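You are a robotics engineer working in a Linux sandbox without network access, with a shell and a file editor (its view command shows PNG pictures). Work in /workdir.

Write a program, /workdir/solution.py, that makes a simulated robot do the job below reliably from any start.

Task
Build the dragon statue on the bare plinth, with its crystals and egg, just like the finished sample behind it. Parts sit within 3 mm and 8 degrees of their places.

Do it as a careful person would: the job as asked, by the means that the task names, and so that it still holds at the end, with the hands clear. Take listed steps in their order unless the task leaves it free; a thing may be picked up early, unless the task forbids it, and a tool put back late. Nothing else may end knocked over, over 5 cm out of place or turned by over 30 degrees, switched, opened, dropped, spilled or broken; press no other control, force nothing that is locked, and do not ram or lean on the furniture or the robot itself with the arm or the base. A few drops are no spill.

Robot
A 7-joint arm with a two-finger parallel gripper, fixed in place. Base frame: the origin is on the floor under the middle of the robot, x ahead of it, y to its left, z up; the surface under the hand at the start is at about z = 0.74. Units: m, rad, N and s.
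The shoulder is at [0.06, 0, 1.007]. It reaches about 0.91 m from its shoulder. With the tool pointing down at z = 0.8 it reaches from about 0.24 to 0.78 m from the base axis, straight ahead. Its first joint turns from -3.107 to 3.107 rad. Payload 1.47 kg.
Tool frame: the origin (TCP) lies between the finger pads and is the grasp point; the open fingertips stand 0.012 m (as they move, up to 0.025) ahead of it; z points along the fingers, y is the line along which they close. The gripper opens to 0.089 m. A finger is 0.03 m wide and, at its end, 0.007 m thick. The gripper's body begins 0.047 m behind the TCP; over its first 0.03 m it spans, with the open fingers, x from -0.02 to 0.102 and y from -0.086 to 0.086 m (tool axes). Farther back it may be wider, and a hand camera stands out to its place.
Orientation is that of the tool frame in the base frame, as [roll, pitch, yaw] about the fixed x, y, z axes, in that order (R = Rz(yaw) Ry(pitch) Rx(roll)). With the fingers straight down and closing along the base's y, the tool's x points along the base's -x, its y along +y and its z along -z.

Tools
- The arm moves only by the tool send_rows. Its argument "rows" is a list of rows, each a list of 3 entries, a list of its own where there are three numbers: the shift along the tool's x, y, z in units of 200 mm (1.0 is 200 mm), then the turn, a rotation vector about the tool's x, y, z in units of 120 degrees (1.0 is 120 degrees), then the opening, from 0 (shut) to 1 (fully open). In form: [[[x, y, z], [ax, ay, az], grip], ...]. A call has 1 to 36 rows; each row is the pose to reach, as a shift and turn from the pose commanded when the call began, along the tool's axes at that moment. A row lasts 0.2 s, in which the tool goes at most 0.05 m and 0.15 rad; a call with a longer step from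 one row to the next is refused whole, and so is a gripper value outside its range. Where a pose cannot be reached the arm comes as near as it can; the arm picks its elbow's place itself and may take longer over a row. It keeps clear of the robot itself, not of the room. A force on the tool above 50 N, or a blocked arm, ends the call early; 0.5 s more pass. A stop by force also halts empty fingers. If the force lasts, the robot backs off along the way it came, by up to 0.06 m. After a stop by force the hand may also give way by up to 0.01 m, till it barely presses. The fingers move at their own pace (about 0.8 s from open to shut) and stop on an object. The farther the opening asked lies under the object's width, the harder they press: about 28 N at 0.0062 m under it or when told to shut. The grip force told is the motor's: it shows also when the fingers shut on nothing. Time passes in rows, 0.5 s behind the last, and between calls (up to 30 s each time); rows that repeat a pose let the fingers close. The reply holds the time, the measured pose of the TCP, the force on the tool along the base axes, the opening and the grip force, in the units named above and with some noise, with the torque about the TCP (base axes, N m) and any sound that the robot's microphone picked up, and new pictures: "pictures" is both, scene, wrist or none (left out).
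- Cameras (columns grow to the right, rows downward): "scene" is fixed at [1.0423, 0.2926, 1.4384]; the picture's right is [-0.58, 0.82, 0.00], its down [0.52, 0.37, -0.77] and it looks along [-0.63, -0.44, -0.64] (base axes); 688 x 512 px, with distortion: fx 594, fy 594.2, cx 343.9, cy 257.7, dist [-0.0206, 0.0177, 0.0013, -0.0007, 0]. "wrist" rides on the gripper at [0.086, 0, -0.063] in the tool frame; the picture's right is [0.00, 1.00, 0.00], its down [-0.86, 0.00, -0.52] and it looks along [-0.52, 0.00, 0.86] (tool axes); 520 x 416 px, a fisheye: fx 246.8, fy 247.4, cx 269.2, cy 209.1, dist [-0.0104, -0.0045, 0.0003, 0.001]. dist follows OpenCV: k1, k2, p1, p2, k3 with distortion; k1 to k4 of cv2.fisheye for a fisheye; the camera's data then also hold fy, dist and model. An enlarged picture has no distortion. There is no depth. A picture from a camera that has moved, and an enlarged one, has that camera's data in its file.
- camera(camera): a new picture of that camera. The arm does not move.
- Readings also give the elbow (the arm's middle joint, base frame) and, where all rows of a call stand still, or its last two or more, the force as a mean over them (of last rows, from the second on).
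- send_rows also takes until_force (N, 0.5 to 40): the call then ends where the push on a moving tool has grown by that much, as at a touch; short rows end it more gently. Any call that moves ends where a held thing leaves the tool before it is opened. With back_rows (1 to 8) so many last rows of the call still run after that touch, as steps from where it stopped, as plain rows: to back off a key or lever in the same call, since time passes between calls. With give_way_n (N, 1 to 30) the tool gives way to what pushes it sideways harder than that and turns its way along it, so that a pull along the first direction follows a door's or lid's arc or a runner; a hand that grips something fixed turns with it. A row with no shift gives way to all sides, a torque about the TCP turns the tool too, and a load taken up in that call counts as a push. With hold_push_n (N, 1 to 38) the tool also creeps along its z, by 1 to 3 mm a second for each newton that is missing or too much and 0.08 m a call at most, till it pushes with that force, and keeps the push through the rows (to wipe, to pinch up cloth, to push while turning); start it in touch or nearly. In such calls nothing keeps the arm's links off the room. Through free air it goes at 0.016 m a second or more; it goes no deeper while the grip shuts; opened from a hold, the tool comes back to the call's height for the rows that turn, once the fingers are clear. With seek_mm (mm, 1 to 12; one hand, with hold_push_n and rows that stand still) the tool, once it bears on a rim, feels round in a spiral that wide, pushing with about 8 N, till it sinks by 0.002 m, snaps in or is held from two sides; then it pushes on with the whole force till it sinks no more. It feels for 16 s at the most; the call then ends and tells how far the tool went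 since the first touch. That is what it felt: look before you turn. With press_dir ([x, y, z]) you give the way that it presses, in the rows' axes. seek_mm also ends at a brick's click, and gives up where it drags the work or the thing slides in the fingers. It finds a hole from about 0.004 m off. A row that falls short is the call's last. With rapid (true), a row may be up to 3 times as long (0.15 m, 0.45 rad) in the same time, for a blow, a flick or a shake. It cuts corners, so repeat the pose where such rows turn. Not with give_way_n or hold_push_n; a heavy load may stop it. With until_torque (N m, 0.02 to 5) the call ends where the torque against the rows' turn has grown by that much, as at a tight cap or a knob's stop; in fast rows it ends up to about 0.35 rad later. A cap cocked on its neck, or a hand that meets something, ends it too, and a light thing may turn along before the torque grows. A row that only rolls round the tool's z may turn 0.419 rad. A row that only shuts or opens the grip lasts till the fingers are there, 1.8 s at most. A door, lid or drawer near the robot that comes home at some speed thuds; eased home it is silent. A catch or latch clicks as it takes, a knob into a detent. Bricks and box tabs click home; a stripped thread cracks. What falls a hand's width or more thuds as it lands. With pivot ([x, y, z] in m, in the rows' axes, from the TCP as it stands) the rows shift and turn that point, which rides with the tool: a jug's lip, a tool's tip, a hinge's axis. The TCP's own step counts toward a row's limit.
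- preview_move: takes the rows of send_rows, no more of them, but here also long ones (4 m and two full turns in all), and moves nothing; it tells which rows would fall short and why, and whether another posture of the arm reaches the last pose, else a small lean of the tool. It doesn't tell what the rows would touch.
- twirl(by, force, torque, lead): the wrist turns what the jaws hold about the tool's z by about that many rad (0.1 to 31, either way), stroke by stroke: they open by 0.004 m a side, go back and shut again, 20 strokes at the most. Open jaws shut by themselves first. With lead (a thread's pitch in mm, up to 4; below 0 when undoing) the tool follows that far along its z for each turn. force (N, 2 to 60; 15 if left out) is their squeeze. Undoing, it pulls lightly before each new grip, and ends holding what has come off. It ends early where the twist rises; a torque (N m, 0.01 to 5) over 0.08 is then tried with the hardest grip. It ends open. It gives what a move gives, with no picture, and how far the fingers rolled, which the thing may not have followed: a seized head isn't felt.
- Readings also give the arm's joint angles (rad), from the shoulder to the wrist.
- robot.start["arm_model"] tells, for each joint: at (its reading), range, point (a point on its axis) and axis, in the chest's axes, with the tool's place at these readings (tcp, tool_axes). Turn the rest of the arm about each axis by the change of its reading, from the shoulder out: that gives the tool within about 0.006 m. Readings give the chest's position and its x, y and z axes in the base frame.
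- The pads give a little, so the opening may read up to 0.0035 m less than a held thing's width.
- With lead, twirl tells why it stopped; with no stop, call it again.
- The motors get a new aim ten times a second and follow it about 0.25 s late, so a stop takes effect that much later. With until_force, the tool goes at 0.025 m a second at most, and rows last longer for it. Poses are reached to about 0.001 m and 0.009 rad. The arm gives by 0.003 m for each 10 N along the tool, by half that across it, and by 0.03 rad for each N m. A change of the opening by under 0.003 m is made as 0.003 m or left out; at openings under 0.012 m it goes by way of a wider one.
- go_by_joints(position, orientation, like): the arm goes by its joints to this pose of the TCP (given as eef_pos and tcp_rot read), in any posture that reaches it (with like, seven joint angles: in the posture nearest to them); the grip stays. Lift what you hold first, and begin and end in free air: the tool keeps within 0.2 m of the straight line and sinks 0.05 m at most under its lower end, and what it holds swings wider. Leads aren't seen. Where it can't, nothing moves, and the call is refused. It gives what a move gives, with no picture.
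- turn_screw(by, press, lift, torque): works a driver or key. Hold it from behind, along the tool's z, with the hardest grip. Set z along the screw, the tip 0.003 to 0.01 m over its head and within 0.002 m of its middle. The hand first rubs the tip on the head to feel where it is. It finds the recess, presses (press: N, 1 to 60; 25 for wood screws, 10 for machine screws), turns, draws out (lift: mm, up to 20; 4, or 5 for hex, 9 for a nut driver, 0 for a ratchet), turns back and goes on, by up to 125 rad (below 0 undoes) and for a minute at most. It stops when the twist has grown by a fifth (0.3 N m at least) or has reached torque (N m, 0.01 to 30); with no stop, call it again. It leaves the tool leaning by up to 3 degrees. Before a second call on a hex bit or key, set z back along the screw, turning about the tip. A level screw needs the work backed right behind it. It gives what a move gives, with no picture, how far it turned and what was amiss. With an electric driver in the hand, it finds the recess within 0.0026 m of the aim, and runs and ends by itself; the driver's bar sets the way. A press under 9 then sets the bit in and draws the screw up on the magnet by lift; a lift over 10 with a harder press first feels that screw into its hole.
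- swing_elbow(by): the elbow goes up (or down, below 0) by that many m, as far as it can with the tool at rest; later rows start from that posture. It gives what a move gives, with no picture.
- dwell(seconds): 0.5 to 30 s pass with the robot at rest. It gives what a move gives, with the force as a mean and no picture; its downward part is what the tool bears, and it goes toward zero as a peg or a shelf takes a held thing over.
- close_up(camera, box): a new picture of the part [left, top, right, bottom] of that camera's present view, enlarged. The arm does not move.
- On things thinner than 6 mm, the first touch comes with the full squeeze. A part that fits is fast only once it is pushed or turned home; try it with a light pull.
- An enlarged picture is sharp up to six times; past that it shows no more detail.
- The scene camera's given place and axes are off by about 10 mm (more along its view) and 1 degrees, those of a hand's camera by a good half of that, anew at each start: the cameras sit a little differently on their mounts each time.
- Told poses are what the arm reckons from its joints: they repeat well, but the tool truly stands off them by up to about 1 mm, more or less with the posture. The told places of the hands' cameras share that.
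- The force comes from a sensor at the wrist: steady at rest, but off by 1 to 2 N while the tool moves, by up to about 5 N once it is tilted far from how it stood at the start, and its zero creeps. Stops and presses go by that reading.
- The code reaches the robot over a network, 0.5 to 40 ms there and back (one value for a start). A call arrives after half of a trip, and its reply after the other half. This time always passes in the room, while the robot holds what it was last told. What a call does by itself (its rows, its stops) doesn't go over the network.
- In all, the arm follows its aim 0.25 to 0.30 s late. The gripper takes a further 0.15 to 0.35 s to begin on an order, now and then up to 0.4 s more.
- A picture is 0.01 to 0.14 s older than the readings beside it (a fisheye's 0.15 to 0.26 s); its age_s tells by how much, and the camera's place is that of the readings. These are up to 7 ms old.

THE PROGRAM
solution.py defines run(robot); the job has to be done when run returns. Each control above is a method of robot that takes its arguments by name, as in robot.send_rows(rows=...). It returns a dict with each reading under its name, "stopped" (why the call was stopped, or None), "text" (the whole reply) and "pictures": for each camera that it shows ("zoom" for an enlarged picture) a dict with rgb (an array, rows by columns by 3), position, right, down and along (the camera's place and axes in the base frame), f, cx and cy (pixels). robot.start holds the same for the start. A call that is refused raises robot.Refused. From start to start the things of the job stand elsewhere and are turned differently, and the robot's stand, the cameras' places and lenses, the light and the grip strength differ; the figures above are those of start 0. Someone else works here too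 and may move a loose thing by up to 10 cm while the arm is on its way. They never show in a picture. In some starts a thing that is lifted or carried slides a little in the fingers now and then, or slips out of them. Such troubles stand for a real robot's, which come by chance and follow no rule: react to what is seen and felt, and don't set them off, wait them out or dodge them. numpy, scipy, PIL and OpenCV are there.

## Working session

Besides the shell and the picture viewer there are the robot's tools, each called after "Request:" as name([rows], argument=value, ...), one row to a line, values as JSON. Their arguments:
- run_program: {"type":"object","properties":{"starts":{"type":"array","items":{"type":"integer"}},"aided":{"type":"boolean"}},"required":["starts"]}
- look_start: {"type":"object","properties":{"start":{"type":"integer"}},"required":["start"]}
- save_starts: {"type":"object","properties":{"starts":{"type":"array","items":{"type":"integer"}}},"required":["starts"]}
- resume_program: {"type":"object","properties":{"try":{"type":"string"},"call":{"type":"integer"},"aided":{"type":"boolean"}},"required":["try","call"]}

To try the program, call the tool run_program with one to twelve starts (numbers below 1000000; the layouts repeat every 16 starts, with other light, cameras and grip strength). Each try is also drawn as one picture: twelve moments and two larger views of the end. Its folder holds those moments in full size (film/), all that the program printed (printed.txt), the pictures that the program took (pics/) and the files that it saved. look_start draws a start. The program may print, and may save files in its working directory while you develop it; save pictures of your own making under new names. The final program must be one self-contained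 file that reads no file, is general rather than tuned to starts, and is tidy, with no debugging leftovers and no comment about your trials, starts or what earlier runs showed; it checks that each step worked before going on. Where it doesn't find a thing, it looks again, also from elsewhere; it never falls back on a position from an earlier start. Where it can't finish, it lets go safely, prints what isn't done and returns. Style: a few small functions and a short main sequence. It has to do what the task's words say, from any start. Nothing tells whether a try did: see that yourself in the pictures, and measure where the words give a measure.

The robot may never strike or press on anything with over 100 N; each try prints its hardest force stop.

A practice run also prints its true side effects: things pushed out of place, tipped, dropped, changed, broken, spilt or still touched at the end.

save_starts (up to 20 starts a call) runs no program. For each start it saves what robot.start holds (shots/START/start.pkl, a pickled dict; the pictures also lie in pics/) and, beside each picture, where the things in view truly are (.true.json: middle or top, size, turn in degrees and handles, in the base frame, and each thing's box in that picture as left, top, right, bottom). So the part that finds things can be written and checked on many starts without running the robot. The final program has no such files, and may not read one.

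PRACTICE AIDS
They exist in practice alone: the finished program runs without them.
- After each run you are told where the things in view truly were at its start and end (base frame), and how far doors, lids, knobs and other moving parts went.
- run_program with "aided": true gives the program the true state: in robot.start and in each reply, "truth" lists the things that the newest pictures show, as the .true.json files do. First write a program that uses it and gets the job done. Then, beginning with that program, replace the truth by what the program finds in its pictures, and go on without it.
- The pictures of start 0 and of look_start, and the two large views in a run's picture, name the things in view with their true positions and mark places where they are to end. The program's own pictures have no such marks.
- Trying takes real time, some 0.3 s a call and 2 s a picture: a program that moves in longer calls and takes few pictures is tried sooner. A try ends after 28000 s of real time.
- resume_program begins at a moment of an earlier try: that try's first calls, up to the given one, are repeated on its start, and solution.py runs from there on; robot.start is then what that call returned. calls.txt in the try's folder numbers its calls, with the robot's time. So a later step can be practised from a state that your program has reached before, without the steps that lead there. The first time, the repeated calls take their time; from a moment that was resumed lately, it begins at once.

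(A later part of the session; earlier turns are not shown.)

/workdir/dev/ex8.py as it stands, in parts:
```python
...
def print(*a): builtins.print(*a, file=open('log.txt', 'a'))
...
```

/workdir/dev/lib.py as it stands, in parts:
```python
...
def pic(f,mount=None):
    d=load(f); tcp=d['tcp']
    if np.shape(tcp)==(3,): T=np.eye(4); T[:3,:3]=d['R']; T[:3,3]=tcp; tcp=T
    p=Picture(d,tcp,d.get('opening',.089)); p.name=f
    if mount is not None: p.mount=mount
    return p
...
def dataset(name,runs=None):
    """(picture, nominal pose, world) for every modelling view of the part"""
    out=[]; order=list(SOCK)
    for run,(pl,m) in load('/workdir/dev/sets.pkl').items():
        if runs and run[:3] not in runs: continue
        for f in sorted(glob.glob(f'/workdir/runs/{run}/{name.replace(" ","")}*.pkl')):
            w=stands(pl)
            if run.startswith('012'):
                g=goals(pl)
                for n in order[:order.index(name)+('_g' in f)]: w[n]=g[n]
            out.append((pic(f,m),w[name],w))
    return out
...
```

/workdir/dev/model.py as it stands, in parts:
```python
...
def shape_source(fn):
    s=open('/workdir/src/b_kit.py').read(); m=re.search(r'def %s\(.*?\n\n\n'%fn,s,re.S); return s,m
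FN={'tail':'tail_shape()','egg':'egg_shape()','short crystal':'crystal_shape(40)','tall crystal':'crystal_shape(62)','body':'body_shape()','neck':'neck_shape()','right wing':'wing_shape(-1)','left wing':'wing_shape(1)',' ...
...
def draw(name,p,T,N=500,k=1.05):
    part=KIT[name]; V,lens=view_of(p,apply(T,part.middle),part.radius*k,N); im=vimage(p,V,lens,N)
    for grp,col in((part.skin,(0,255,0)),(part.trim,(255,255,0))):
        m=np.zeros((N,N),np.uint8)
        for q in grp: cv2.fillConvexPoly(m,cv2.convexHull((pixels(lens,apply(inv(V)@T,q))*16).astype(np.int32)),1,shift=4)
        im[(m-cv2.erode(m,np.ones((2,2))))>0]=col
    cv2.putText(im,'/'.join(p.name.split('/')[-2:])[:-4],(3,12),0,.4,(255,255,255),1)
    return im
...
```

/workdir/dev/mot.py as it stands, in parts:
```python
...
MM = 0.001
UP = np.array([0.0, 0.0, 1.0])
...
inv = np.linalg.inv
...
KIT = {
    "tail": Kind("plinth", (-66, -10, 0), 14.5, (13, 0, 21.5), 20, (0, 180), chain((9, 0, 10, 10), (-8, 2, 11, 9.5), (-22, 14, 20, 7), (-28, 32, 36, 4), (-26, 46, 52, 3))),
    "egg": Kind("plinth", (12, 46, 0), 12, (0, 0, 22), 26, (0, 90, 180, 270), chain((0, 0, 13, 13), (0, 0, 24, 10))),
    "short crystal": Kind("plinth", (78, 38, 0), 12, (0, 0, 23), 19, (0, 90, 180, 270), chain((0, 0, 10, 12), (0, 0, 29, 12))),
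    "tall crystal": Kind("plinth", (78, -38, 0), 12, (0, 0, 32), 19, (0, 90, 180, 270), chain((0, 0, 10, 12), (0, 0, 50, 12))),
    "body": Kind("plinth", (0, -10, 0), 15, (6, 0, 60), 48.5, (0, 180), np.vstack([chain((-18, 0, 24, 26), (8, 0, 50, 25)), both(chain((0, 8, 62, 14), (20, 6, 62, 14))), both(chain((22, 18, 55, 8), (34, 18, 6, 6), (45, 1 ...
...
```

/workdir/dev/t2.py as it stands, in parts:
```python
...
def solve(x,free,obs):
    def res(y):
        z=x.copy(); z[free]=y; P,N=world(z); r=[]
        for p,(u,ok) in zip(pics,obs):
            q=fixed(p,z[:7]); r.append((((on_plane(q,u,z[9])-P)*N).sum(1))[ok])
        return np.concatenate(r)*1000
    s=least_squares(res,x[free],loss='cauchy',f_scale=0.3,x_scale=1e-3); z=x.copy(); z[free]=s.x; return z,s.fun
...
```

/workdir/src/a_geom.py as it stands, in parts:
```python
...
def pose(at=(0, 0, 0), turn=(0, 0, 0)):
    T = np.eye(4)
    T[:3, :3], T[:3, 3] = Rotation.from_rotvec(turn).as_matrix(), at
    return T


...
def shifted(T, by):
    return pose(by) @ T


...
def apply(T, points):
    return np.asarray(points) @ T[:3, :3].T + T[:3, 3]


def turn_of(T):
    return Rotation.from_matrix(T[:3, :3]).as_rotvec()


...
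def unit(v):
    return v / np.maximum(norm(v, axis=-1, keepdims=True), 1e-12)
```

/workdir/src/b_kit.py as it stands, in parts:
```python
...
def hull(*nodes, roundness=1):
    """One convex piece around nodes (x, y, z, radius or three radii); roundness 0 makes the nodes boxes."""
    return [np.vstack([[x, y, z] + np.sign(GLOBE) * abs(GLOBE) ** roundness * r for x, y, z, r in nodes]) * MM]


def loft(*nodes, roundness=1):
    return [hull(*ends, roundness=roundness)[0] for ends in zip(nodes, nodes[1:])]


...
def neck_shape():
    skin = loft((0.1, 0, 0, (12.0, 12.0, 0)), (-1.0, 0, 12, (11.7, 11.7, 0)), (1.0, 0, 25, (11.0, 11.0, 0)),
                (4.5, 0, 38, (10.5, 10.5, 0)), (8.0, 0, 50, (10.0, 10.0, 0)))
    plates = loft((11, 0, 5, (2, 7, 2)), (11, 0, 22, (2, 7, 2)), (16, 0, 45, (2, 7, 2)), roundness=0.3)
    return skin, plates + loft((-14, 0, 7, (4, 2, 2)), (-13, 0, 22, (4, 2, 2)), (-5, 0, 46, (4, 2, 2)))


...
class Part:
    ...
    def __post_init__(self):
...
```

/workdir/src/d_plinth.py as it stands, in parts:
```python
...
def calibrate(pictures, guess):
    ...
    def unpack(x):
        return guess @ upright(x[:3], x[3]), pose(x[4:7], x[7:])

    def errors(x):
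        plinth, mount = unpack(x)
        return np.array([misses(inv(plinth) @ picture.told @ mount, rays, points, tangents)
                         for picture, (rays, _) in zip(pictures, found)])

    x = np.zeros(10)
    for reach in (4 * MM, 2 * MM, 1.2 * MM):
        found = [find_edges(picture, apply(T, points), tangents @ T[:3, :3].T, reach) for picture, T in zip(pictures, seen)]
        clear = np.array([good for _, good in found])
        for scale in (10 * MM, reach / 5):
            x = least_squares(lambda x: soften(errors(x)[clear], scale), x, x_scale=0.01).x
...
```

View /workdir/v/a.png

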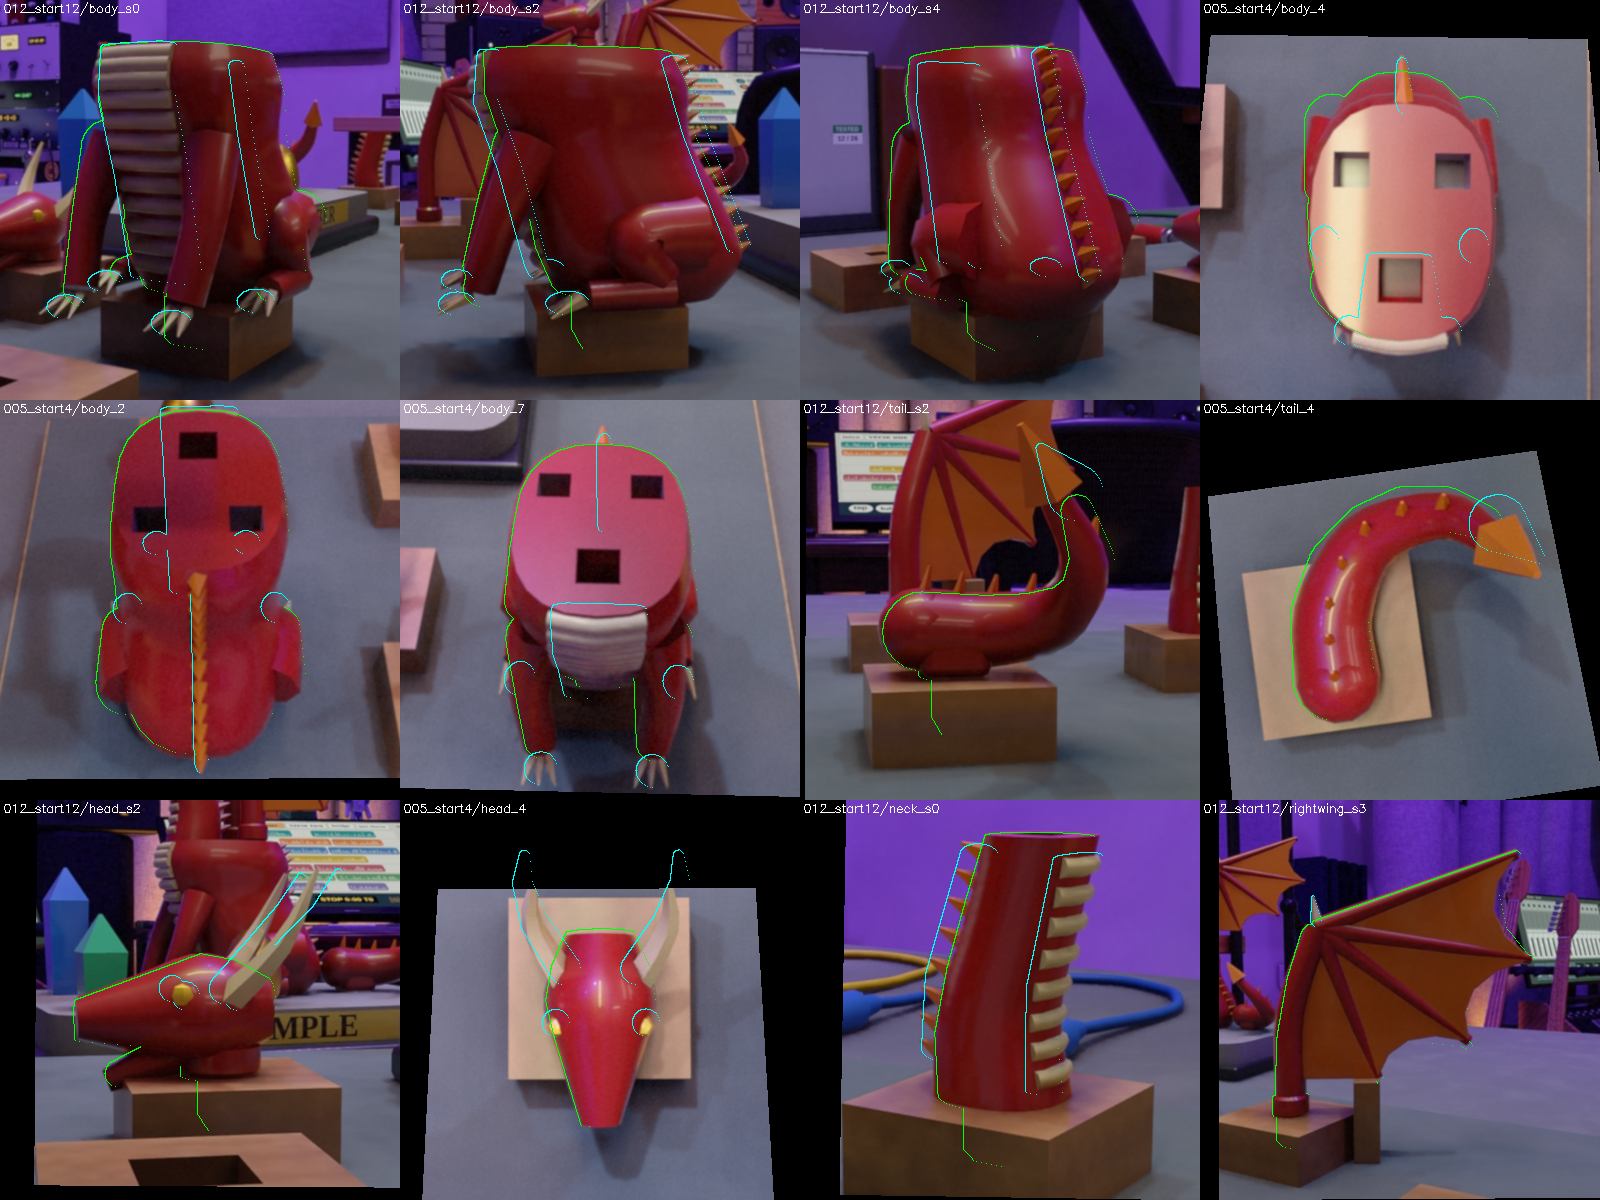

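```bash
cd /workdir; cat > src/c_pic.py <<'E'
# ---------------------------------------------------------------- pictures

class Picture:
    """A picture of the hand camera; `mount` corrects the camera's told place."""

    def __init__(self, data, tcp, opening, mount):
        self.lens, self.tcp, self.opening, self.mount = data, tcp, opening, mount
        self.rgb = cv2.GaussianBlur(data["rgb"].astype(np.float32), (0, 0), 0.8)
        axes = np.column_stack([data["right"], data["down"], data["along"]])
        self.told = pose(data["position"], Rotation.from_matrix(axes).as_rotvec())

    @property
    def camera(self):
        return self.told @ self.mount

    @property
    def eye(self):
        return self.camera[:3, 3]

    def read(self, image, points):
        """The values of an image of this picture's size at a 2-D array of points; NaN outside it."""
        u = pixels(self.lens, apply(inv(self.camera), points)).astype(np.float32)
        return cv2.remap(image, u[..., 0], u[..., 1], cv2.INTER_LINEAR, borderValue=(np.nan,) * 3)

    def sample(self, points):
        return self.read(self.rgb, points)


def pixels(lens, q):
    """Where points given in the camera's axes show in its picture."""
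    if lens.get("model") == "fisheye":
        off = np.maximum(norm(q[..., :2], axis=-1, keepdims=True), 1e-9)
        angle = np.arctan2(off, q[..., 2:])
        flat = q[..., :2] / off * angle * np.polyval([*lens["dist"][::-1], 1], angle ** 2)
    else:
        flat = q[..., :2] / np.maximum(q[..., 2:], 5 * MM)
    return flat * [lens["f"], lens.get("fy", lens["f"])] + [lens["cx"], lens["cy"]]


def tint(rgb, colour):
    """How much the pixels have this colour, from -1 to 1."""
    r, g, b = np.moveaxis(rgb, -1, 0)
    more, less = {"red": (r, g), "green": (g, r), "gold": (g, b), "blue": (b, np.maximum(r, g))}[colour]
    return (more - less) / (more + less + 12)


def find_edges(picture, points, across, reach, colour=None):
    """Seeks an edge from each point along `across`: where the colour ends, or else the sharpest change.

    Returns the points found and which of them are clear."""
    steps = np.linspace(-reach, reach, 33)
    lines = points[:, None] + steps[:, None] * across[:, None]
    along = unit(np.cross(across, points - picture.eye))[:, None]
    rgb = sum(picture.sample(lines + side * MM * along) for side in (-0.5, 0, 0.5)) / 3
    blur = max(1.5, 0.3 * MM / (steps[1] - steps[0]))
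    if colour:
        rise = -ndimage.gaussian_filter1d(tint(rgb, colour), blur, axis=1, order=1, mode="nearest")
    else:
        rise = norm(ndimage.gaussian_filter1d(rgb, blur, axis=1, order=1, mode="nearest"), axis=2) / (rgb.mean((1, 2))[:, None] + 20)
    rise = np.nan_to_num(rise) * blur * 2.5
    best = np.clip((rise * (1 - 0.4 * (steps / reach) ** 2)).argmax(1), 1, len(steps) - 2)
    before, peak, after = (rise[np.arange(len(best)), best + k] for k in (-1, 0, 1))
    fine = np.clip(0.5 * (before - after) / np.minimum(before - 2 * peak + after, -1e-9), -1, 1)
    return points + (steps[best] + fine * (steps[1] - steps[0]))[:, None] * across, peak > 0.07


def soften(miss, scale):
    """Residuals for least squares in which outliers weigh little."""
    return np.sign(miss) * np.sqrt(np.log1p((miss / scale) ** 2))


E
python3 - <<'E'
s=open('/workdir/src/d_plinth.py').read()
s=s.replace('''    def errors(x):
        plinth, mount = unpack(x)
        return np.array([misses(inv(plinth) @ picture.told @ mount, rays, points, tangents)
                         for picture, (rays, _) in zip(pictures, found)])

    x = np.zeros(10)
    for reach in (4 * MM, 2 * MM, 1.2 * MM):
        found = [find_edges(picture, apply(T, points), tangents @ T[:3, :3].T, reach) for picture, T in zip(pictures, seen)]
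        clear = np.array([good for _, good in found])
''','''    def trace(picture, T, reach):
        placed = apply(T, points)
        found, clear = find_edges(picture, placed, unit(np.cross(tangents @ T[:3, :3].T, placed - picture.eye)), reach)
        return apply(inv(picture.camera), found), clear

    def errors(x):
        plinth, mount = unpack(x)
        cameras = [inv(plinth) @ picture.told @ mount for picture in pictures]
        return np.array([(unit(np.cross(tangents, ray @ C[:3, :3].T)) * (C[:3, 3] - points)).sum(1) for C, ray in zip(cameras, rays)])

    x = np.zeros(10)
    for reach in (4 * MM, 2 * MM, 1.2 * MM):
        rays, clear = map(np.array, zip(*[trace(picture, T, reach) for picture, T in zip(pictures, seen)]))
''')
open('/workdir/src/d_plinth.py','w').write(s)
s=open('/workdir/dev/lib.py').read()
s=s.replace("p=Picture(d,tcp,d.get('opening',.089)); p.name=f","p=Picture(d,tcp,d.get('opening',.089),np.eye(4)); p.name=f; p.data=d")
s+='''
def scene_of(w,pl=None,seated=None):
    blocks=[block_under(T,STAND_SIZE) for n,T in w.items() if abs(T[2,3]-.774)<.004]
    if pl is not None: blocks.append(block_under(pl,PLINTH_SIZE))
    return Scene(dict(w),blocks)
'''
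s=s.replace("out.append((pic(f,m),w[name],w))","out.append((pic(f,m),w[name],scene_of(w,pl)))")
open('/workdir/dev/lib.py','w').write(s)
E
cat > src/e_fit.py <<'E'
# ---------------------------------------------------------------- fitting a part's outline to pictures

@dataclass
class Scene:
    """The poses of the parts by name, and the fixed blocks as (pose, box)."""
    poses: dict
    blocks: list

    def without(self, name):
        return Scene({other: T for other, T in self.poses.items() if other != name}, self.blocks)


def block_under(T, size):
    return T, np.array([[[-0.5, -0.5, -1], [0.5, 0.5, 0]]]) * size * MM


def gripper_boxes(opening):
    """The hand as boxes (lower and upper corner) in the tool frame."""
    w = opening / 2 / MM
    half = np.array([[-15, w, 15, 15, w + 9, 25], [-15, w, -15, 15, w + 16, 15], [-16, w, -22, 16, w + 20, -15],
                     [-18, w, -32, 18, w + 28, -22], [-19, 12, -62, 19, min(w + 54, 88), -32], [-20, 0, -75, 20, 54, -47],
                     [-40, 0, -200, 40, 54, -65], [66, -24, -100, 104, 24, -47], [20, 0, -120, 70, 24, -65],
                     [-80, 0, -200, 0, 40, -100]]).reshape(-1, 2, 3) * MM
    return np.vstack([half, np.sort(half * [1, -1, 1], axis=1)])


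def hidden(picture, points, scene):
    """Which points lie behind the hand or behind a block."""
    behind = np.zeros(len(points), bool)
    for T, boxes in [(picture.tcp, gripper_boxes(picture.opening)), *scene.blocks]:
        eye = apply(inv(T), picture.eye)
        hits = (boxes[:, :, None] - eye) / (apply(inv(T), points) - eye + 1e-12)
        enter, leave = hits.min(1).max(2), hits.max(1).min(2)
        behind |= ((0 < enter) & (enter < np.minimum(leave, 1))).any(0)
    return behind


class Sketch:
    """A small flat view from a picture's camera toward a point, in which parts are drawn."""

    def __init__(self, picture, centre, radius, size):
        ahead = unit(centre - picture.eye)
        self.camera = pose(picture.eye, Rotation.align_vectors([ahead], [UP])[0].as_rotvec())
        self.lens = {"f": size / 2 * norm(centre - picture.eye) / radius, "cx": size / 2, "cy": size / 2}
        self.mask = np.zeros((size, size), np.uint8)

    def flat(self, points):
        return pixels(self.lens, apply(inv(self.camera), points)).astype(np.float32)

    def draw(self, points, value=1):
        """Fills the convex hull of the points, and returns its corners in turn."""
        u = self.flat(points)
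        ring = cv2.convexHull(u, returnPoints=False)[:, 0]
        cv2.fillConvexPoly(self.mask, (u[ring] * 8).astype(np.int32), value, shift=3)
        return ring

    def draw_parts(self, poses, value=1):
        for name, T in poses.items():
            part = KIT[name]
            u = self.flat(apply(T, part.corners[::7]))
            if (u.max(0) > 0).all() and (u.min(0) < len(self.mask)).all():
                for piece in part.skin + part.trim:
                    self.draw(apply(T, piece), value)

    def covered(self, points):
        u = np.clip(self.flat(points).round().astype(int), 0, len(self.mask) - 1)
        return self.mask[u[:, 1], u[:, 0]] > 0


def outline(part, T, picture, scene, margin):
    """Points on the part's visible outline and the outward directions there; `margin` is kept from other parts."""
    sketch = Sketch(picture, apply(T, part.middle), 1.5 * part.radius + margin, 600)
    points, tangents = [], []
    for piece in part.skin:
        piece = apply(T, piece)
        ring = piece[sketch.draw(piece)]
        sides = np.roll(ring, -1, axis=0) - ring
        lengths = norm(np.cross(sides, unit(ring - picture.eye)), axis=1)
        ticks = np.arange(0, lengths.sum(), 1.5 * MM)
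        k = np.searchsorted(lengths.cumsum(), ticks, side="right")
        points.append(ring[k] + sides[k] * (1 - (lengths.cumsum()[k] - ticks) / lengths[k])[:, None])
        tangents.append(sides[k])
    for piece in part.trim:
        sketch.draw(apply(T, piece))
    sketch.draw_parts(scene.poses)
    points = np.vstack(points)
    across = unit(np.cross(np.vstack(tangents), points - picture.eye))
    keep = np.isfinite(picture.sample(points[None])[0, :, 0])
    for out in (0.8 * MM, margin):
        keep &= ~sketch.covered(points + out * across)
    for out in (-1 * MM, margin):
        keep &= ~hidden(picture, points + out * across, scene)
    return points[keep], across[keep]


def fit(part, guess, pictures, scene, slack=(30, 30, 30, 30, 30, 30), frame=None, reaches=(8, 5, 3, 2, 1.5)):
    """Refines a part's pose. It is likely to be off by `slack` (mm and degrees), along and about the axes of `frame`.

    Returns the pose and the share of the outline that agrees with the pictures."""
    frame = pose(apply(guess, part.middle)) if frame is None else frame
    scale = np.array(slack) * np.repeat([MM, DEG], 3)

    def placed(x):
        return frame @ pose(*np.split(x * scale, 2)) @ inv(frame) @ guess

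    def misses(x):
        return ((apply(placed(x), local) - found) * across).sum(1)

    x = np.zeros(6)
    for reach in np.array(reaches) * MM:
        edges = []
        for picture in pictures:
            points, across = outline(part, placed(x), picture, scene, min(reach, 3 * MM))
            if len(points):
                edges.append((points, across, *find_edges(picture, points, across, reach, part.colour)))
        if not edges:
            return guess, 0.0
        points, across, found, clear = map(np.concatenate, zip(*edges))
        local = apply(inv(placed(x)), points)
        x = least_squares(lambda x: np.r_[soften(misses(x)[clear], reach / 3), 3 * x], x, max_nfev=12).x
    return placed(x), (clear & (abs(misses(x)) < 0.9 * MM)).sum() / (len(clear) + 10)


E
cat > dev/t14.py <<'E'
from lib import *
for name,part in KIT.items():
    D=dataset(name)
    for run in ('005','012_start12'):
        d=[x for x in D if run in x[0].name and '_g' not in x[0].name]
        if not d: continue
        t=time.time(); T,s=fit(part,d[0][1],[x[0] for x in d],d[0][2].without(name),reaches=(4,2,1.5))
        E=inv(d[0][1])@T
        print(name,run,len(d),E[:3,3]/MM,turn_of(E)/DEG,round(s,2),'%.1fs'%(time.time()-t))
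E
python3 dev/t14.py
```

```text
tail 005 9 [0.46 0.21 0.6 ] [-1.03  2.96  0.38] 0.86 0.2s
tail 012_start12 5 [1.06 0.02 0.7 ] [ 0.36  1.05 -1.04] 0.87 0.1s
egg 005 9 [ 0.75 -0.34  0.74] [  0.62  -2.23 -12.97] 0.96 0.1s
egg 012_start12 5 [ 0.14 -0.48  0.4 ] [ -0.41  -0.94 -11.93] 0.93 0.1s
short crystal 005 9 [ 0.13 -0.39  0.53] [-0.18 -0.33  0.08] 0.92 0.1s
tall crystal 005 9 [-0.42  0.7   0.63] [-0.13  0.03 -0.07] 0.97 0.1s
tall crystal 012_start12 5 [0.25 0.5  0.96] [-0.18  0.23  0.69] 0.84 0.1s
body 005 9 [ 0.35 -0.04 -0.23] [ 0.2  -0.55  0.17] 0.7 0.3s
body 012_start12 5 [ 1.96 -0.09 -1.17] [-0.15 -3.71  0.3 ] 0.53 0.2s
neck 005 9 [-0.02  0.65  0.07] [ 0.08  1.71 -0.25] 0.81 0.1s
neck 012_start12 4 [-0.66  0.53  0.29] [ 1.64  0.35 16.23] 0.71 0.1s
right wing 005 9 [-0.49  0.85  1.46] [ 0.14  0.   -0.05] 0.86 0.3s
right wing 012_start12 4 [0.14 0.68 1.55] [ 0.34 -0.29  0.34] 0.73 0.1s
left wing 005 9 [ 0.19 -0.11  1.33] [ 0.3  -0.12 -0.22] 0.86 0.4s
left wing 012_start12 5 [ 0.02 -0.65  1.52] [-0.61 -0.52 -0.  ] 0.62 0.2s
head 005 9 [ 0.58 -1.33 -0.72] [-3.41 -0.84  0.73] 0.86 0.1s
head 012_start12 5 [-0.34  0.6   0.71] [ 1.31  2.36 -1.36] 0.75 0.1s
```

```bash
cd /workdir; cat > dev/refine.py <<'E'
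"""refine the float literals of a shape function against the modelling views"""
from lib import *
import lib,re
from model import FN,shape_source,draw
fn=sys.argv[1]+'_shape'
names=[n for n in FN if FN[n].startswith(fn)]
s,m=shape_source(fn); text=m.group(0)
pat=r'(?<![\w.])-?\d+\.\d+'
x0=np.array([float(v) for v in re.findall(pat,text)])
it=iter(range(999)); code=compile(re.sub(pat,lambda m:'(X_[%d])'%next(it),text),'shape','exec')
def skins(x):
    g=dict(vars(lib)); g['X_']=x; exec(code,g)
    return {n:eval(FN[n],g) for n in names}
def install(x):
    sk=skins(x)
    for n in names: KIT[n].shape=sk[n]; KIT[n].__post_init__()
    return sk
views=[(n,p,T,sc.without(n)) for n in names for p,T,sc in dataset(n,('005','012'))]
groups=sorted({(n,p.name.split('/')[-2],'_g' in p.name) for n,p,_,_ in views})
gid=[groups.index((n,p.name.split('/')[-2],'_g' in p.name)) for n,p,_,_ in views]
NP,NG,NV=len(x0),len(groups),len(views)
sig=np.r_[np.full(NP,2.5),np.concatenate([[.5,.5,.3,1.5,1.5,2.5] if g[2] else [.15,.15,.15,.05,.05,.05] for g in groups]),np.full(3*NV,.25)]
z=np.r_[x0,np.zeros(6*NG+3*NV)]; z0=z.copy()
def Tv(z,k):
    g=z[NP+6*gid[k]:][:6]; return shifted(views[k][2]@pose(g[:3]*MM,g[3:]*DEG),z[NP+6*NG+3*k:][:3]*MM)
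def locate(raw,local,eye):
    """express outline points as mixtures of two raw points"""
    out=np.zeros((len(local),2),int); w=np.zeros(len(local)); best=np.full(len(local),9.); off=0
    z_=unit(-eye+local.mean(0)); R=Rotation.align_vectors([z_],[UP])[0].as_matrix()
    for P in raw:
        q=(P-eye)@R; ring=cv2.convexHull((1000*q[:,:2]/q[:,2:]).astype(np.float32),returnPoints=False)[:,0]
        a,b=P[ring],P[np.roll(ring,-1)]; d=b-a
        t=np.clip(((local[:,None]-a)*d).sum(2)/np.maximum((d*d).sum(1),1e-14),0,1); e=norm(a+t[...,None]*d-local[:,None],axis=2); k=e.argmin(1); r=np.arange(len(k)); up=e[r,k]<best
        best[up]=e[r,k][up]; out[up]=(off+np.c_[ring[k],np.roll(ring,-1)[k]])[up]; w[up]=t[r,k][up]; off+=len(P)
    return out,w,best<.3*MM
for reach in (4,3,3,2.5,2,2,1.5,1.5,1.5):
    sk=install(z[:NP]); raw={n:np.vstack(sk[n][0]) for n in names}
    D=[]
    for j in range(NP):
        x=z[:NP].copy(); x[j]+=.01; s2=skins(x); D.append({n:(np.vstack(s2[n][0])-raw[n])/.01 for n in names})
    J=[];r=[]
    for k,(n,p,_,sc) in enumerate(views):
        T=Tv(z,k); pts,ac=outline(KIT[n],T,p,sc,min(reach,3)*MM)
        if not len(pts): continue
        f,clear=find_edges(p,pts,ac,reach*MM,KIT[n].colour); loc=apply(inv(T),pts)
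        idx,w,ok=locate(sk[n][0],loc,apply(inv(T),p.eye)); ok&=clear
        al=ac@T[:3,:3]; Jk=np.zeros((len(pts),len(z)))
        for j in range(NP): Jk[:,j]=((D[j][n][idx[:,0]]*(1-w[:,None])+D[j][n][idx[:,1]]*w[:,None])*al).sum(1)/MM
        Jk[:,NP+6*gid[k]:][:,:6]=np.c_[al,np.cross(loc,al)/MM*DEG]; Jk[:,NP+6*NG+3*k:][:,:3]=ac
        J.append(Jk[ok]); r.append(((pts-f)*ac).sum(1)[ok]/MM)
    J=np.vstack(J); r=np.concatenate(r); dz=np.zeros(len(z))
    for _ in range(6):
        W=1/(1+((r+J@dz)/(reach/4))**2)/.6**2
        dz=np.linalg.solve((J.T*W)@J+np.diag(1/sig**2+.5),-(J.T*W)@r-(z-z0)/sig**2)
    z+=dz
print(fn,'n',len(r),'median',np.median(abs(r)).round(3),'<0.5',(abs(r)<.5).mean().round(2),'<1',(abs(r)<1).mean().round(2))
for i,g in enumerate(groups): print('  ',g,z[NP+6*i:][:6])
print('   view rms',z[NP+6*NG:].std().round(2))
it=iter(z[:NP]); new=re.sub(pat,lambda m:'%.1f'%next(it),text); print(new.strip())
if 'w' in sys.argv[2:]: open('/workdir/src/b_kit.py','w').write(s.replace(text,new))
E
sed -i 's/np.ones((2,2))/np.array([[0,1,0],[1,1,1],[0,1,0]],np.uint8)/' dev/model.py
cp src/b_kit.py dev/b_kit_first.py
for n in tail egg crystal body neck head wing; do python3 dev/refine.py $n w; done
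```

```text
tail_shape n 2905 median 0.207 <0.5 0.85 <1 0.98
   ('tail', '005_start4', False) [-0.05  0.25 -0.14 -0.01 -0.   -0.01]
   ('tail', '012_start12', False) [ 0.09  0.01 -0.14  0.    0.   -0.  ]
   ('tail', '012_start12', True) [-0.13  0.16  0.02  0.93  0.06  1.13]
   ('tail', '012_start14', False) [ 0.06 -0.22  0.29  0.01  0.01  0.01]
   view rms 0.19
def tail_shape():
    skin = lathe((0, 9.7), (5, 10.3)) + loft(
        (8.8, 0.3, 12.6, 10.0), (-7.9, 0.9, 12.3, 9.2), (-17.7, 6.0, 13.5, 8.4), (-24.7, 12.7, 16.8, 7.3),
        (-27.0, 21.4, 22.6, 6.3), (-26.4, 31.2, 31.1, 5.2), (-19.2, 38.5, 42.5, 3.8))
    return skin, hull((-21, 41, 46, 6), (-12, 47, 55, 1))
egg_shape n 678 median 0.138 <0.5 0.95 <1 0.99
   ('egg', '005_start4', False) [ 0.1  -0.27  0.06  0.01 -0.01  0.  ]
   ('egg', '012_start12', False) [-0.06 -0.1  -0.01  0.   -0.   -0.  ]
   view rms 0.12
def egg_shape():
    return lathe((0, 7.4), (4, 10.8), (9, 12.3), (15, 12.5), (21, 11.3), (26, 9.7), (31, 6.2), (33.2, 2.3)), []
crystal_shape n 1438 median 0.097 <0.5 0.96 <1 0.99
   ('short crystal', '005_start4', False) [ 0.02 -0.24  0.06  0.01 -0.    0.  ]
   ('short crystal', '012_start12', True) [-0.15 -0.15  0.59 -0.14 -0.12  0.09]
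   ('tall crystal', '005_start4', False) [-0.25  0.58  0.17 -0.03 -0.02  0.  ]
   ('tall crystal', '012_start12', False) [ 0.12  0.23  0.26 -0.01  0.    0.01]
   view rms 0.18
def crystal_shape(height):
    return lathe((0, 8.1), (height - 15.9, 9.6), (height, 0), roundness=0), []
body_shape n 2713 median 0.203 <0.5 0.8 <1 0.96
   ('body', '005_start4', False) [ 0.07 -0.06 -0.3   0.07 -0.04  0.02]
   ('body', '012_start12', False) [-0.04 -0.15  0.19  0.02  0.01 -0.  ]
   view rms 0.23
def body_shape():
    trunk = loft((-12.4, 0, 3, (24.3, 22.2, 0)), (-11.1, 0, 15, (33.2, 24.9, 0)), (-7.5, 0, 30, (29.7, 24.9, 0)), (-0.8, 0, 40, (29.3, 22.9, 0)),
                 (2.5, 0, 50, (28.3, 21.8, 0)), (6.0, 0, 62, (32.4, 24.4, 0)), (6.8, 0, 74, (28.8, 21.9, 0)), roundness=0.8)
    legs = (loft((24.2, 17.1, 44.1, 7.0), (31.8, 19.2, 26.0, 5.4), (37.3, 17.3, 9.2, 5.0))
            + loft((-21.8, 22.0, 22.6, 8.2), (-5.7, 23.8, 20.8, 8.0), (-13.8, 26.5, 5.9, 4.5), (5.7, 26.8, 5.6, 4.4)))
    belly = loft((20, 0, 10, (3, 11, 2)), (28, 0, 40, (3, 11, 2)), (35, 0, 60, (3, 11, 2)), (34, 0, 72, (3, 11, 2)), roundness=0.3)
    spines = loft((-45, 0, 14, (4, 2, 2)), (-30, 0, 50, (4, 2, 2)), (-23, 0, 72, (4, 2, 2)))
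    claws = hull((44, 17, 3, (5, 5, 3))) + hull((14, 26, 4, (6, 5, 3)))
    return trunk + paired(legs), belly + spines + paired(claws)
neck_shape n 886 median 0.16 <0.5 0.9 <1 0.99
   ('neck', '005_start4', False) [ 0.07  0.37  0.08 -0.02 -0.    0.  ]
   ('neck', '012_start12', False) [ 0.02  0.09  0.07 -0.01  0.    0.  ]
   ('neck', '012_start12', True) [-0.97  0.04  0.11  0.18 -0.38  0.97]
   view rms 0.13
def neck_shape():
    skin = loft((1.1, 0, 0, (14.1, 12.1, 0)), (-2.3, 0, 12, (10.2, 11.1, 0)), (1.1, 0, 25, (12.4, 9.7, 0)),
                (5.6, 0, 38, (11.7, 9.2, 0)), (8.8, 0, 50, (10.5, 9.9, 0)))
    plates = loft((11, 0, 5, (2, 7, 2)), (11, 0, 22, (2, 7, 2)), (16, 0, 45, (2, 7, 2)), roundness=0.3)
    return skin, plates + loft((-14, 0, 7, (4, 2, 2)), (-13, 0, 22, (4, 2, 2)), (-5, 0, 46, (4, 2, 2)))
head_shape n 976 median 0.167 <0.5 0.88 <1 0.98
   ('head', '005_start4', False) [ 0.1  -0.17 -0.04  0.    0.   -0.  ]
   ('head', '012_start12', False) [-0.05 -0.1   0.02  0.    0.   -0.  ]
   ('head', '012_start12', True) [ 0.    0.19  0.11  0.21 -0.17  0.27]
   view rms 0.13
def head_shape():
    skull = hull((-11.0, 0, 14.7, (0, 7.5, 7.3)), (-4, 0, 16.1, (0, 9.5, 9.7)), (4, 0, 14.4, (0, 12.2, 13.2)), (12, 0, 16.5, (0, 9.7, 9.1)),
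                 (31.9, 0, 13.3, (0, 4.2, 4.4)))
    horns = loft((-3, 8, 19, 3.5), (-12, 14, 28, 3), (-19, 16, 37, 2), (-23, 15, 45, 1))
    return skull + lathe((0, 9.1), (6, 9.6)) + hull((7.7, 0, 5.9, 5.0), (23.8, 0, -0.4, 2.7)), paired(horns + hull((9, 10, 19, 3)))
wing_shape n 6953 median 0.209 <0.5 0.83 <1 0.97
   ('left wing', '005_start4', False) [-0.12 -0.15  0.09  0.04  0.   -0.02]
   ('left wing', '012_start12', False) [-0.25 -0.07 -0.15  0.01 -0.01  0.02]
   ('right wing', '005_start4', False) [-0.47  0.46  0.15 -0.01 -0.01 -0.06]
   ('right wing', '012_start12', False) [-0.12  0.2   0.    0.02 -0.   -0.  ]
   view rms 0.22
def wing_shape(side):
    elbow = (10.6, 0, 71.8)
    tips = [(86.8, 0, 99.4), (92.7, 0, 60.6), (69.0, 0, 29.3), (33.8, 0, 14.8)]
    rim = [tips[0], (78.2, 0, 86.0), (81.6, 0, 70.9), tips[1], (76.5, 0, 54.5), (67.6, 0, 42.2), tips[2], (50.3, 0, 31.4), (38.8, 0, 25.0), tips[3], (3, 0, 14.8)]
    arm = lathe((0, 6.7), (7.1, 7.0)) + loft((0, 0, 7, 5.5), (-0.0, 0, 30, 5.8), (3.8, 0, 52, 5.2), (11.5, 0, 70.9, 4.8))
    ribs = [hull((*elbow, 3.9), (*tip, 2.1))[0] for tip in tips]
    web = [hull(*[(*corner, (0, 2.4, 0)) for corner in (elbow, *edge)])[0] for edge in zip(rim, rim[1:])]
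    claw = hull((11, 0, 75, 2), (10, 0, 84, 0.5))
    return [[apply(upright((0, 0, 0), side * WING_SWEEP), piece) for piece in group] for group in (arm + ribs + web, claw)]
```

```bash
cd /workdir; python3 - <<'E'
import re
s=open('src/b_kit.py').read()
a=s.index('def neck_shape'); b=s.index('    plates =')
s=s[:a]+'''def neck_shape():
    rings = [(0.1, 0, 12.2), (-1.0, 12, 11.5), (1.0, 25, 11.0), (4.5, 38, 10.3), (8.0, 50.0, 9.7)]
    skin = loft(*[(x, 0, z, (r, r, 0)) for x, z, r in rings])
'''+s[b:]
open('src/b_kit.py','w').write(s)
E
python3 dev/refine.py neck w; python3 dev/model.py draw body:body_s0,body_s2,body_1,body_7 tail:tail_s2,tail_4,start12/tail_s0 head:head_s2,head_4,head_s0 neck:neck_s0,neck_s2,neck_4,neck_1 "right wing:rightwing_s3,rightwing_4"
```

```text
neck_shape n 819 median 0.179 <0.5 0.87 <1 0.99
   ('neck', '005_start4', False) [ 0.04  0.36  0.02 -0.02 -0.01  0.  ]
   ('neck', '012_start12', False) [ 0.04  0.1  -0.01 -0.01  0.01  0.  ]
   ('neck', '012_start12', True) [-0.98 -0.03 -0.02  0.07 -0.18 -0.  ]
   view rms 0.14
def neck_shape():
    rings = [(0.5, 0, 12.6), (-1.7, 12, 11.1), (0.1, 25, 9.8), (4.1, 38, 9.2), (9.0, 50.2, 10.1)]
    skin = loft(*[(x, 0, z, (r, r, 0)) for x, z, r in rings])
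    plates = loft((11, 0, 5, (2, 7, 2)), (11, 0, 22, (2, 7, 2)), (16, 0, 45, (2, 7, 2)), roundness=0.3)
    return skin, plates + loft((-14, 0, 7, (4, 2, 2)), (-13, 0, 22, (4, 2, 2)), (-5, 0, 46, (4, 2, 2)))
```

View /workdir/v/a.png

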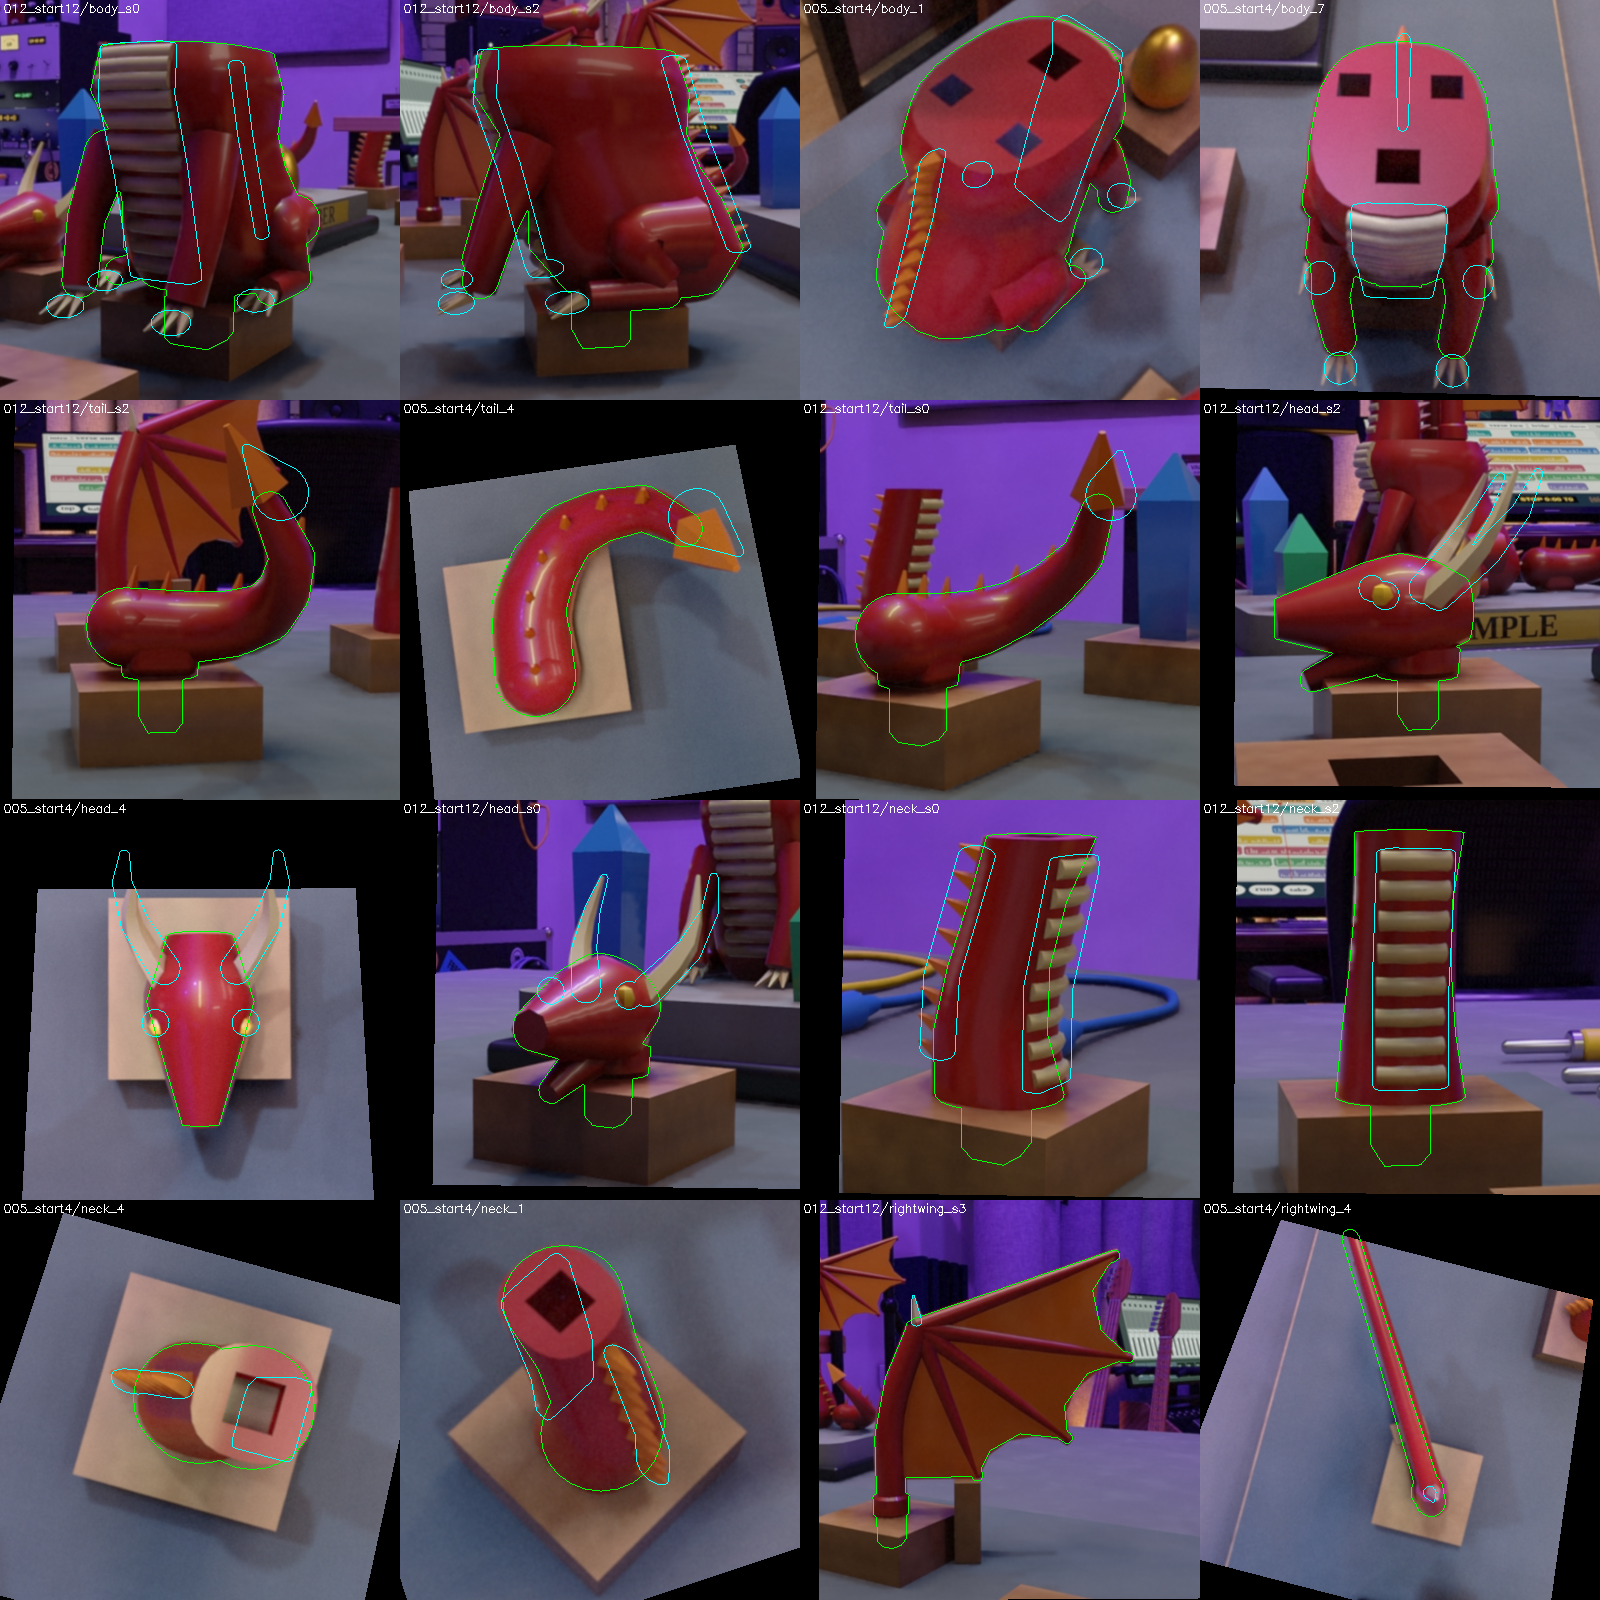

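```bash
cd /workdir; python3 - <<'E'
import re
s=open('src/b_kit.py').read()
a=s.index('def neck_shape'); b=s.index('    plates =')
s=s[:a]+'''def neck_shape():
    skin = loft(*[(x, 0, z, (12.2 - z / 50 * 2.3) * np.array([1, 1, 0])) for x, z in [(0.1, 0), (-1.0, 12), (0.5, 25), (4.1, 38), (8.0, 50)]])
'''+s[b:]
s=s.replace("    return skin, hull((-21, 41, 46, 6), (-12, 47, 55, 1))","    return skin + hull((-22.0, 44.7, 45.0, 0), (-21.3, 37.0, 50.0, 0), (-12.8, 34.6, 45.0, 0), (-15.0, 42.0, 40.0, 0), (-9.0, 45.0, 55.0, 0)), []")
s=s.replace("horns = loft((-3, 8, 19, 3.5), (-12, 14, 28, 3), (-19, 16, 37, 2), (-23, 15, 45, 1))","horns = loft((-3, 8, 19, 3.5), (-11, 13, 27, 3), (-17, 15, 36, 2), (-21, 14, 44, 1))")
open('src/b_kit.py','w').write(s)
E
python3 dev/refine.py neck w; python3 dev/refine.py tail w;python3 dev/refine.py tail w | tail -3; python3 dev/t14.py
```

```text
neck_shape n 890 median 0.198 <0.5 0.82 <1 0.94
   ('neck', '005_start4', False) [ 0.1   0.34  0.16 -0.03 -0.    0.  ]
   ('neck', '012_start12', False) [ 0.01  0.02  0.08  0.    0.   -0.  ]
   ('neck', '012_start12', True) [-1.04 -0.05  0.18 -0.11 -0.22 -0.22]
   view rms 0.14
def neck_shape():
    skin = loft(*[(x, 0, z, (11.6 - z / 50 * 1.8) * np.array([1, 1, 0])) for x, z in [(-1.2, 0), (-1.5, 12), (2.1, 25), (5.7, 38), (9.2, 50)]])
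    plates = loft((11, 0, 5, (2, 7, 2)), (11, 0, 22, (2, 7, 2)), (16, 0, 45, (2, 7, 2)), roundness=0.3)
    return skin, plates + loft((-14, 0, 7, (4, 2, 2)), (-13, 0, 22, (4, 2, 2)), (-5, 0, 46, (4, 2, 2)))
tail_shape n 3469 median 0.202 <0.5 0.84 <1 0.97
   ('tail', '005_start4', False) [-0.07  0.26 -0.11 -0.01 -0.   -0.01]
   ('tail', '012_start12', False) [ 0.08  0.04 -0.13 -0.    0.   -0.  ]
   ('tail', '012_start12', True) [-0.1   0.07  0.03  0.67  0.17  1.34]
   ('tail', '012_start14', False) [ 0.06 -0.23  0.27  0.01  0.01  0.01]
   view rms 0.19
def tail_shape():
    skin = lathe((0, 9.7), (5, 10.3)) + loft(
        (8.8, 0.3, 12.6, 10.1), (-7.4, 0.7, 12.4, 9.1), (-16.8, 5.5, 13.3, 8.5), (-24.5, 12.3, 16.6, 7.3),
        (-27.0, 21.2, 22.5, 6.4), (-26.3, 31.5, 31.4, 5.1), (-18.1, 39.4, 44.2, 3.5))
    return skin + hull((-22.4, 44.2, 47.8, 0), (-20.6, 35.8, 49.8, 0), (-12.9, 33.9, 45.7, 0), (-12.5, 45.4, 42.3, 0), (-7.2, 45.1, 61.7, 0)), []
        (8.8, 0.3, 12.7, 10.0), (-7.0, 0.6, 12.5, 9.0), (-16.1, 5.0, 13.1, 8.6), (-24.1, 11.8, 16.3, 7.4),
        (-26.9, 20.6, 22.0, 6.4), (-26.3, 31.3, 31.2, 5.2), (-17.9, 39.5, 44.5, 3.5))
    return skin + hull((-22.5, 44.2, 47.9, 0), (-20.5, 35.7, 49.8, 0), (-12.9, 33.9, 45.8, 0), (-12.4, 45.4, 42.4, 0), (-7.2, 45.1, 61.8, 0)), []
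tail 005 9 [-0.24  0.34 -0.12] [-0.46  0.46  0.33] 0.93 0.2s
tail 012_start12 5 [ 0.27  0.09 -0.26] [ 0.02 -0.12  0.17] 0.87 0.1s
egg 005 9 [ 0.58 -0.33  0.18] [ 0.28 -1.67  1.92] 0.98 0.1s
egg 012_start12 5 [ 0.1  -0.38 -0.02] [-0.46 -0.98 -2.28] 0.93 0.1s
short crystal 005 9 [-0.04 -0.4   0.26] [-0.2   0.1   0.15] 0.93 0.1s
tall crystal 005 9 [-0.51  0.59  0.33] [-0.3   0.14  0.05] 0.96 0.1s
tall crystal 012_start12 5 [0.24 0.53 0.79] [-0.12  0.22  0.77] 0.84 0.1s
body 005 9 [ 0.47 -0.02 -0.72] [ 0.19 -0.65  0.11] 0.91 0.4s
body 012_start12 5 [-0.07 -0.29  0.28] [ 0.29 -0.01 -0.17] 0.76 0.2s
neck 005 9 [0.26 0.95 0.47] [ 1.38 -0.29  5.18] 0.82 0.1s
neck 012_start12 4 [-0.36 -0.39  0.6 ] [-1.75  1.69 -8.53] 0.79 0.1s
right wing 005 9 [-0.73  0.56  0.68] [ 0.16  0.02 -0.14] 0.94 0.4s
right wing 012_start12 4 [-0.28  0.52 -0.  ] [ 0.47  0.1  -0.44] 0.78 0.2s
left wing 005 9 [-0.22 -0.14  0.5 ] [ 0.05 -0.03 -0.06] 0.96 0.4s
left wing 012_start12 5 [-0.48 -0.26 -0.39] [-0.09  0.1   0.13] 0.74 0.2s
head 005 9 [ 0.11 -0.58 -0.14] [-1.27  0.24  0.31] 0.91 0.2s
head 012_start12 5 [-0.2  -0.11  0.15] [ 0.2   0.09 -0.54] 0.86 0.1s
```

```bash
cd /workdir; python3 - <<'E'
import re
s=open('src/b_kit.py').read()
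a=s.index('def neck_shape'); b=s.index('    plates =')
s=s[:a]+'''def neck_shape():
    skin = loft(*[(x, 0, z, (12.2 - z / 50 * 2.3, 11.5 - z / 50 * 2.0, 0)) for x, z in [(0.1, 0), (-1.0, 12), (0.5, 25), (4.1, 38), (8.0, 50)]], roundness=8.0 / 10)
'''+s[b:]
open('src/b_kit.py','w').write(s)
E
python3 dev/refine.py neck w; python3 dev/t14.py | grep neck;  python3 dev/model.py draw neck:neck_s0,neck_s1,neck_s2,neck_s3,neck_g2,neck_g0,neck_4,neck_1,neck_2,neck_3,neck_6,neck_7
```

```text
neck_shape n 1024 median 0.209 <0.5 0.82 <1 0.96
   ('neck', '005_start4', False) [ 0.14  0.33  0.27 -0.01 -0.01 -0.  ]
   ('neck', '012_start12', False) [-0.03  0.01  0.08 -0.    0.    0.  ]
   ('neck', '012_start12', True) [-0.97 -0.1   0.16  0.09 -0.18  0.32]
   view rms 0.14
def neck_shape():
    skin = loft(*[(x, 0, z, (13.0 - z / 50 * 3.0, 11.6 - z / 50 * 2.4, 0)) for x, z in [(0.8, 0), (-0.1, 12), (2.0, 25), (6.1, 38), (8.8, 50)]], roundness=8.4 / 10)
    plates = loft((11, 0, 5, (2, 7, 2)), (11, 0, 22, (2, 7, 2)), (16, 0, 45, (2, 7, 2)), roundness=0.3)
    return skin, plates + loft((-14, 0, 7, (4, 2, 2)), (-13, 0, 22, (4, 2, 2)), (-5, 0, 46, (4, 2, 2)))
neck 005 9 [0.2  0.42 0.47] [-0.46 -0.02 -1.81] 0.9 0.2s
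neck 012_start12 4 [-0.33 -0.09  0.5 ] [-0.63  1.31 -3.85] 0.79 0.1s
```

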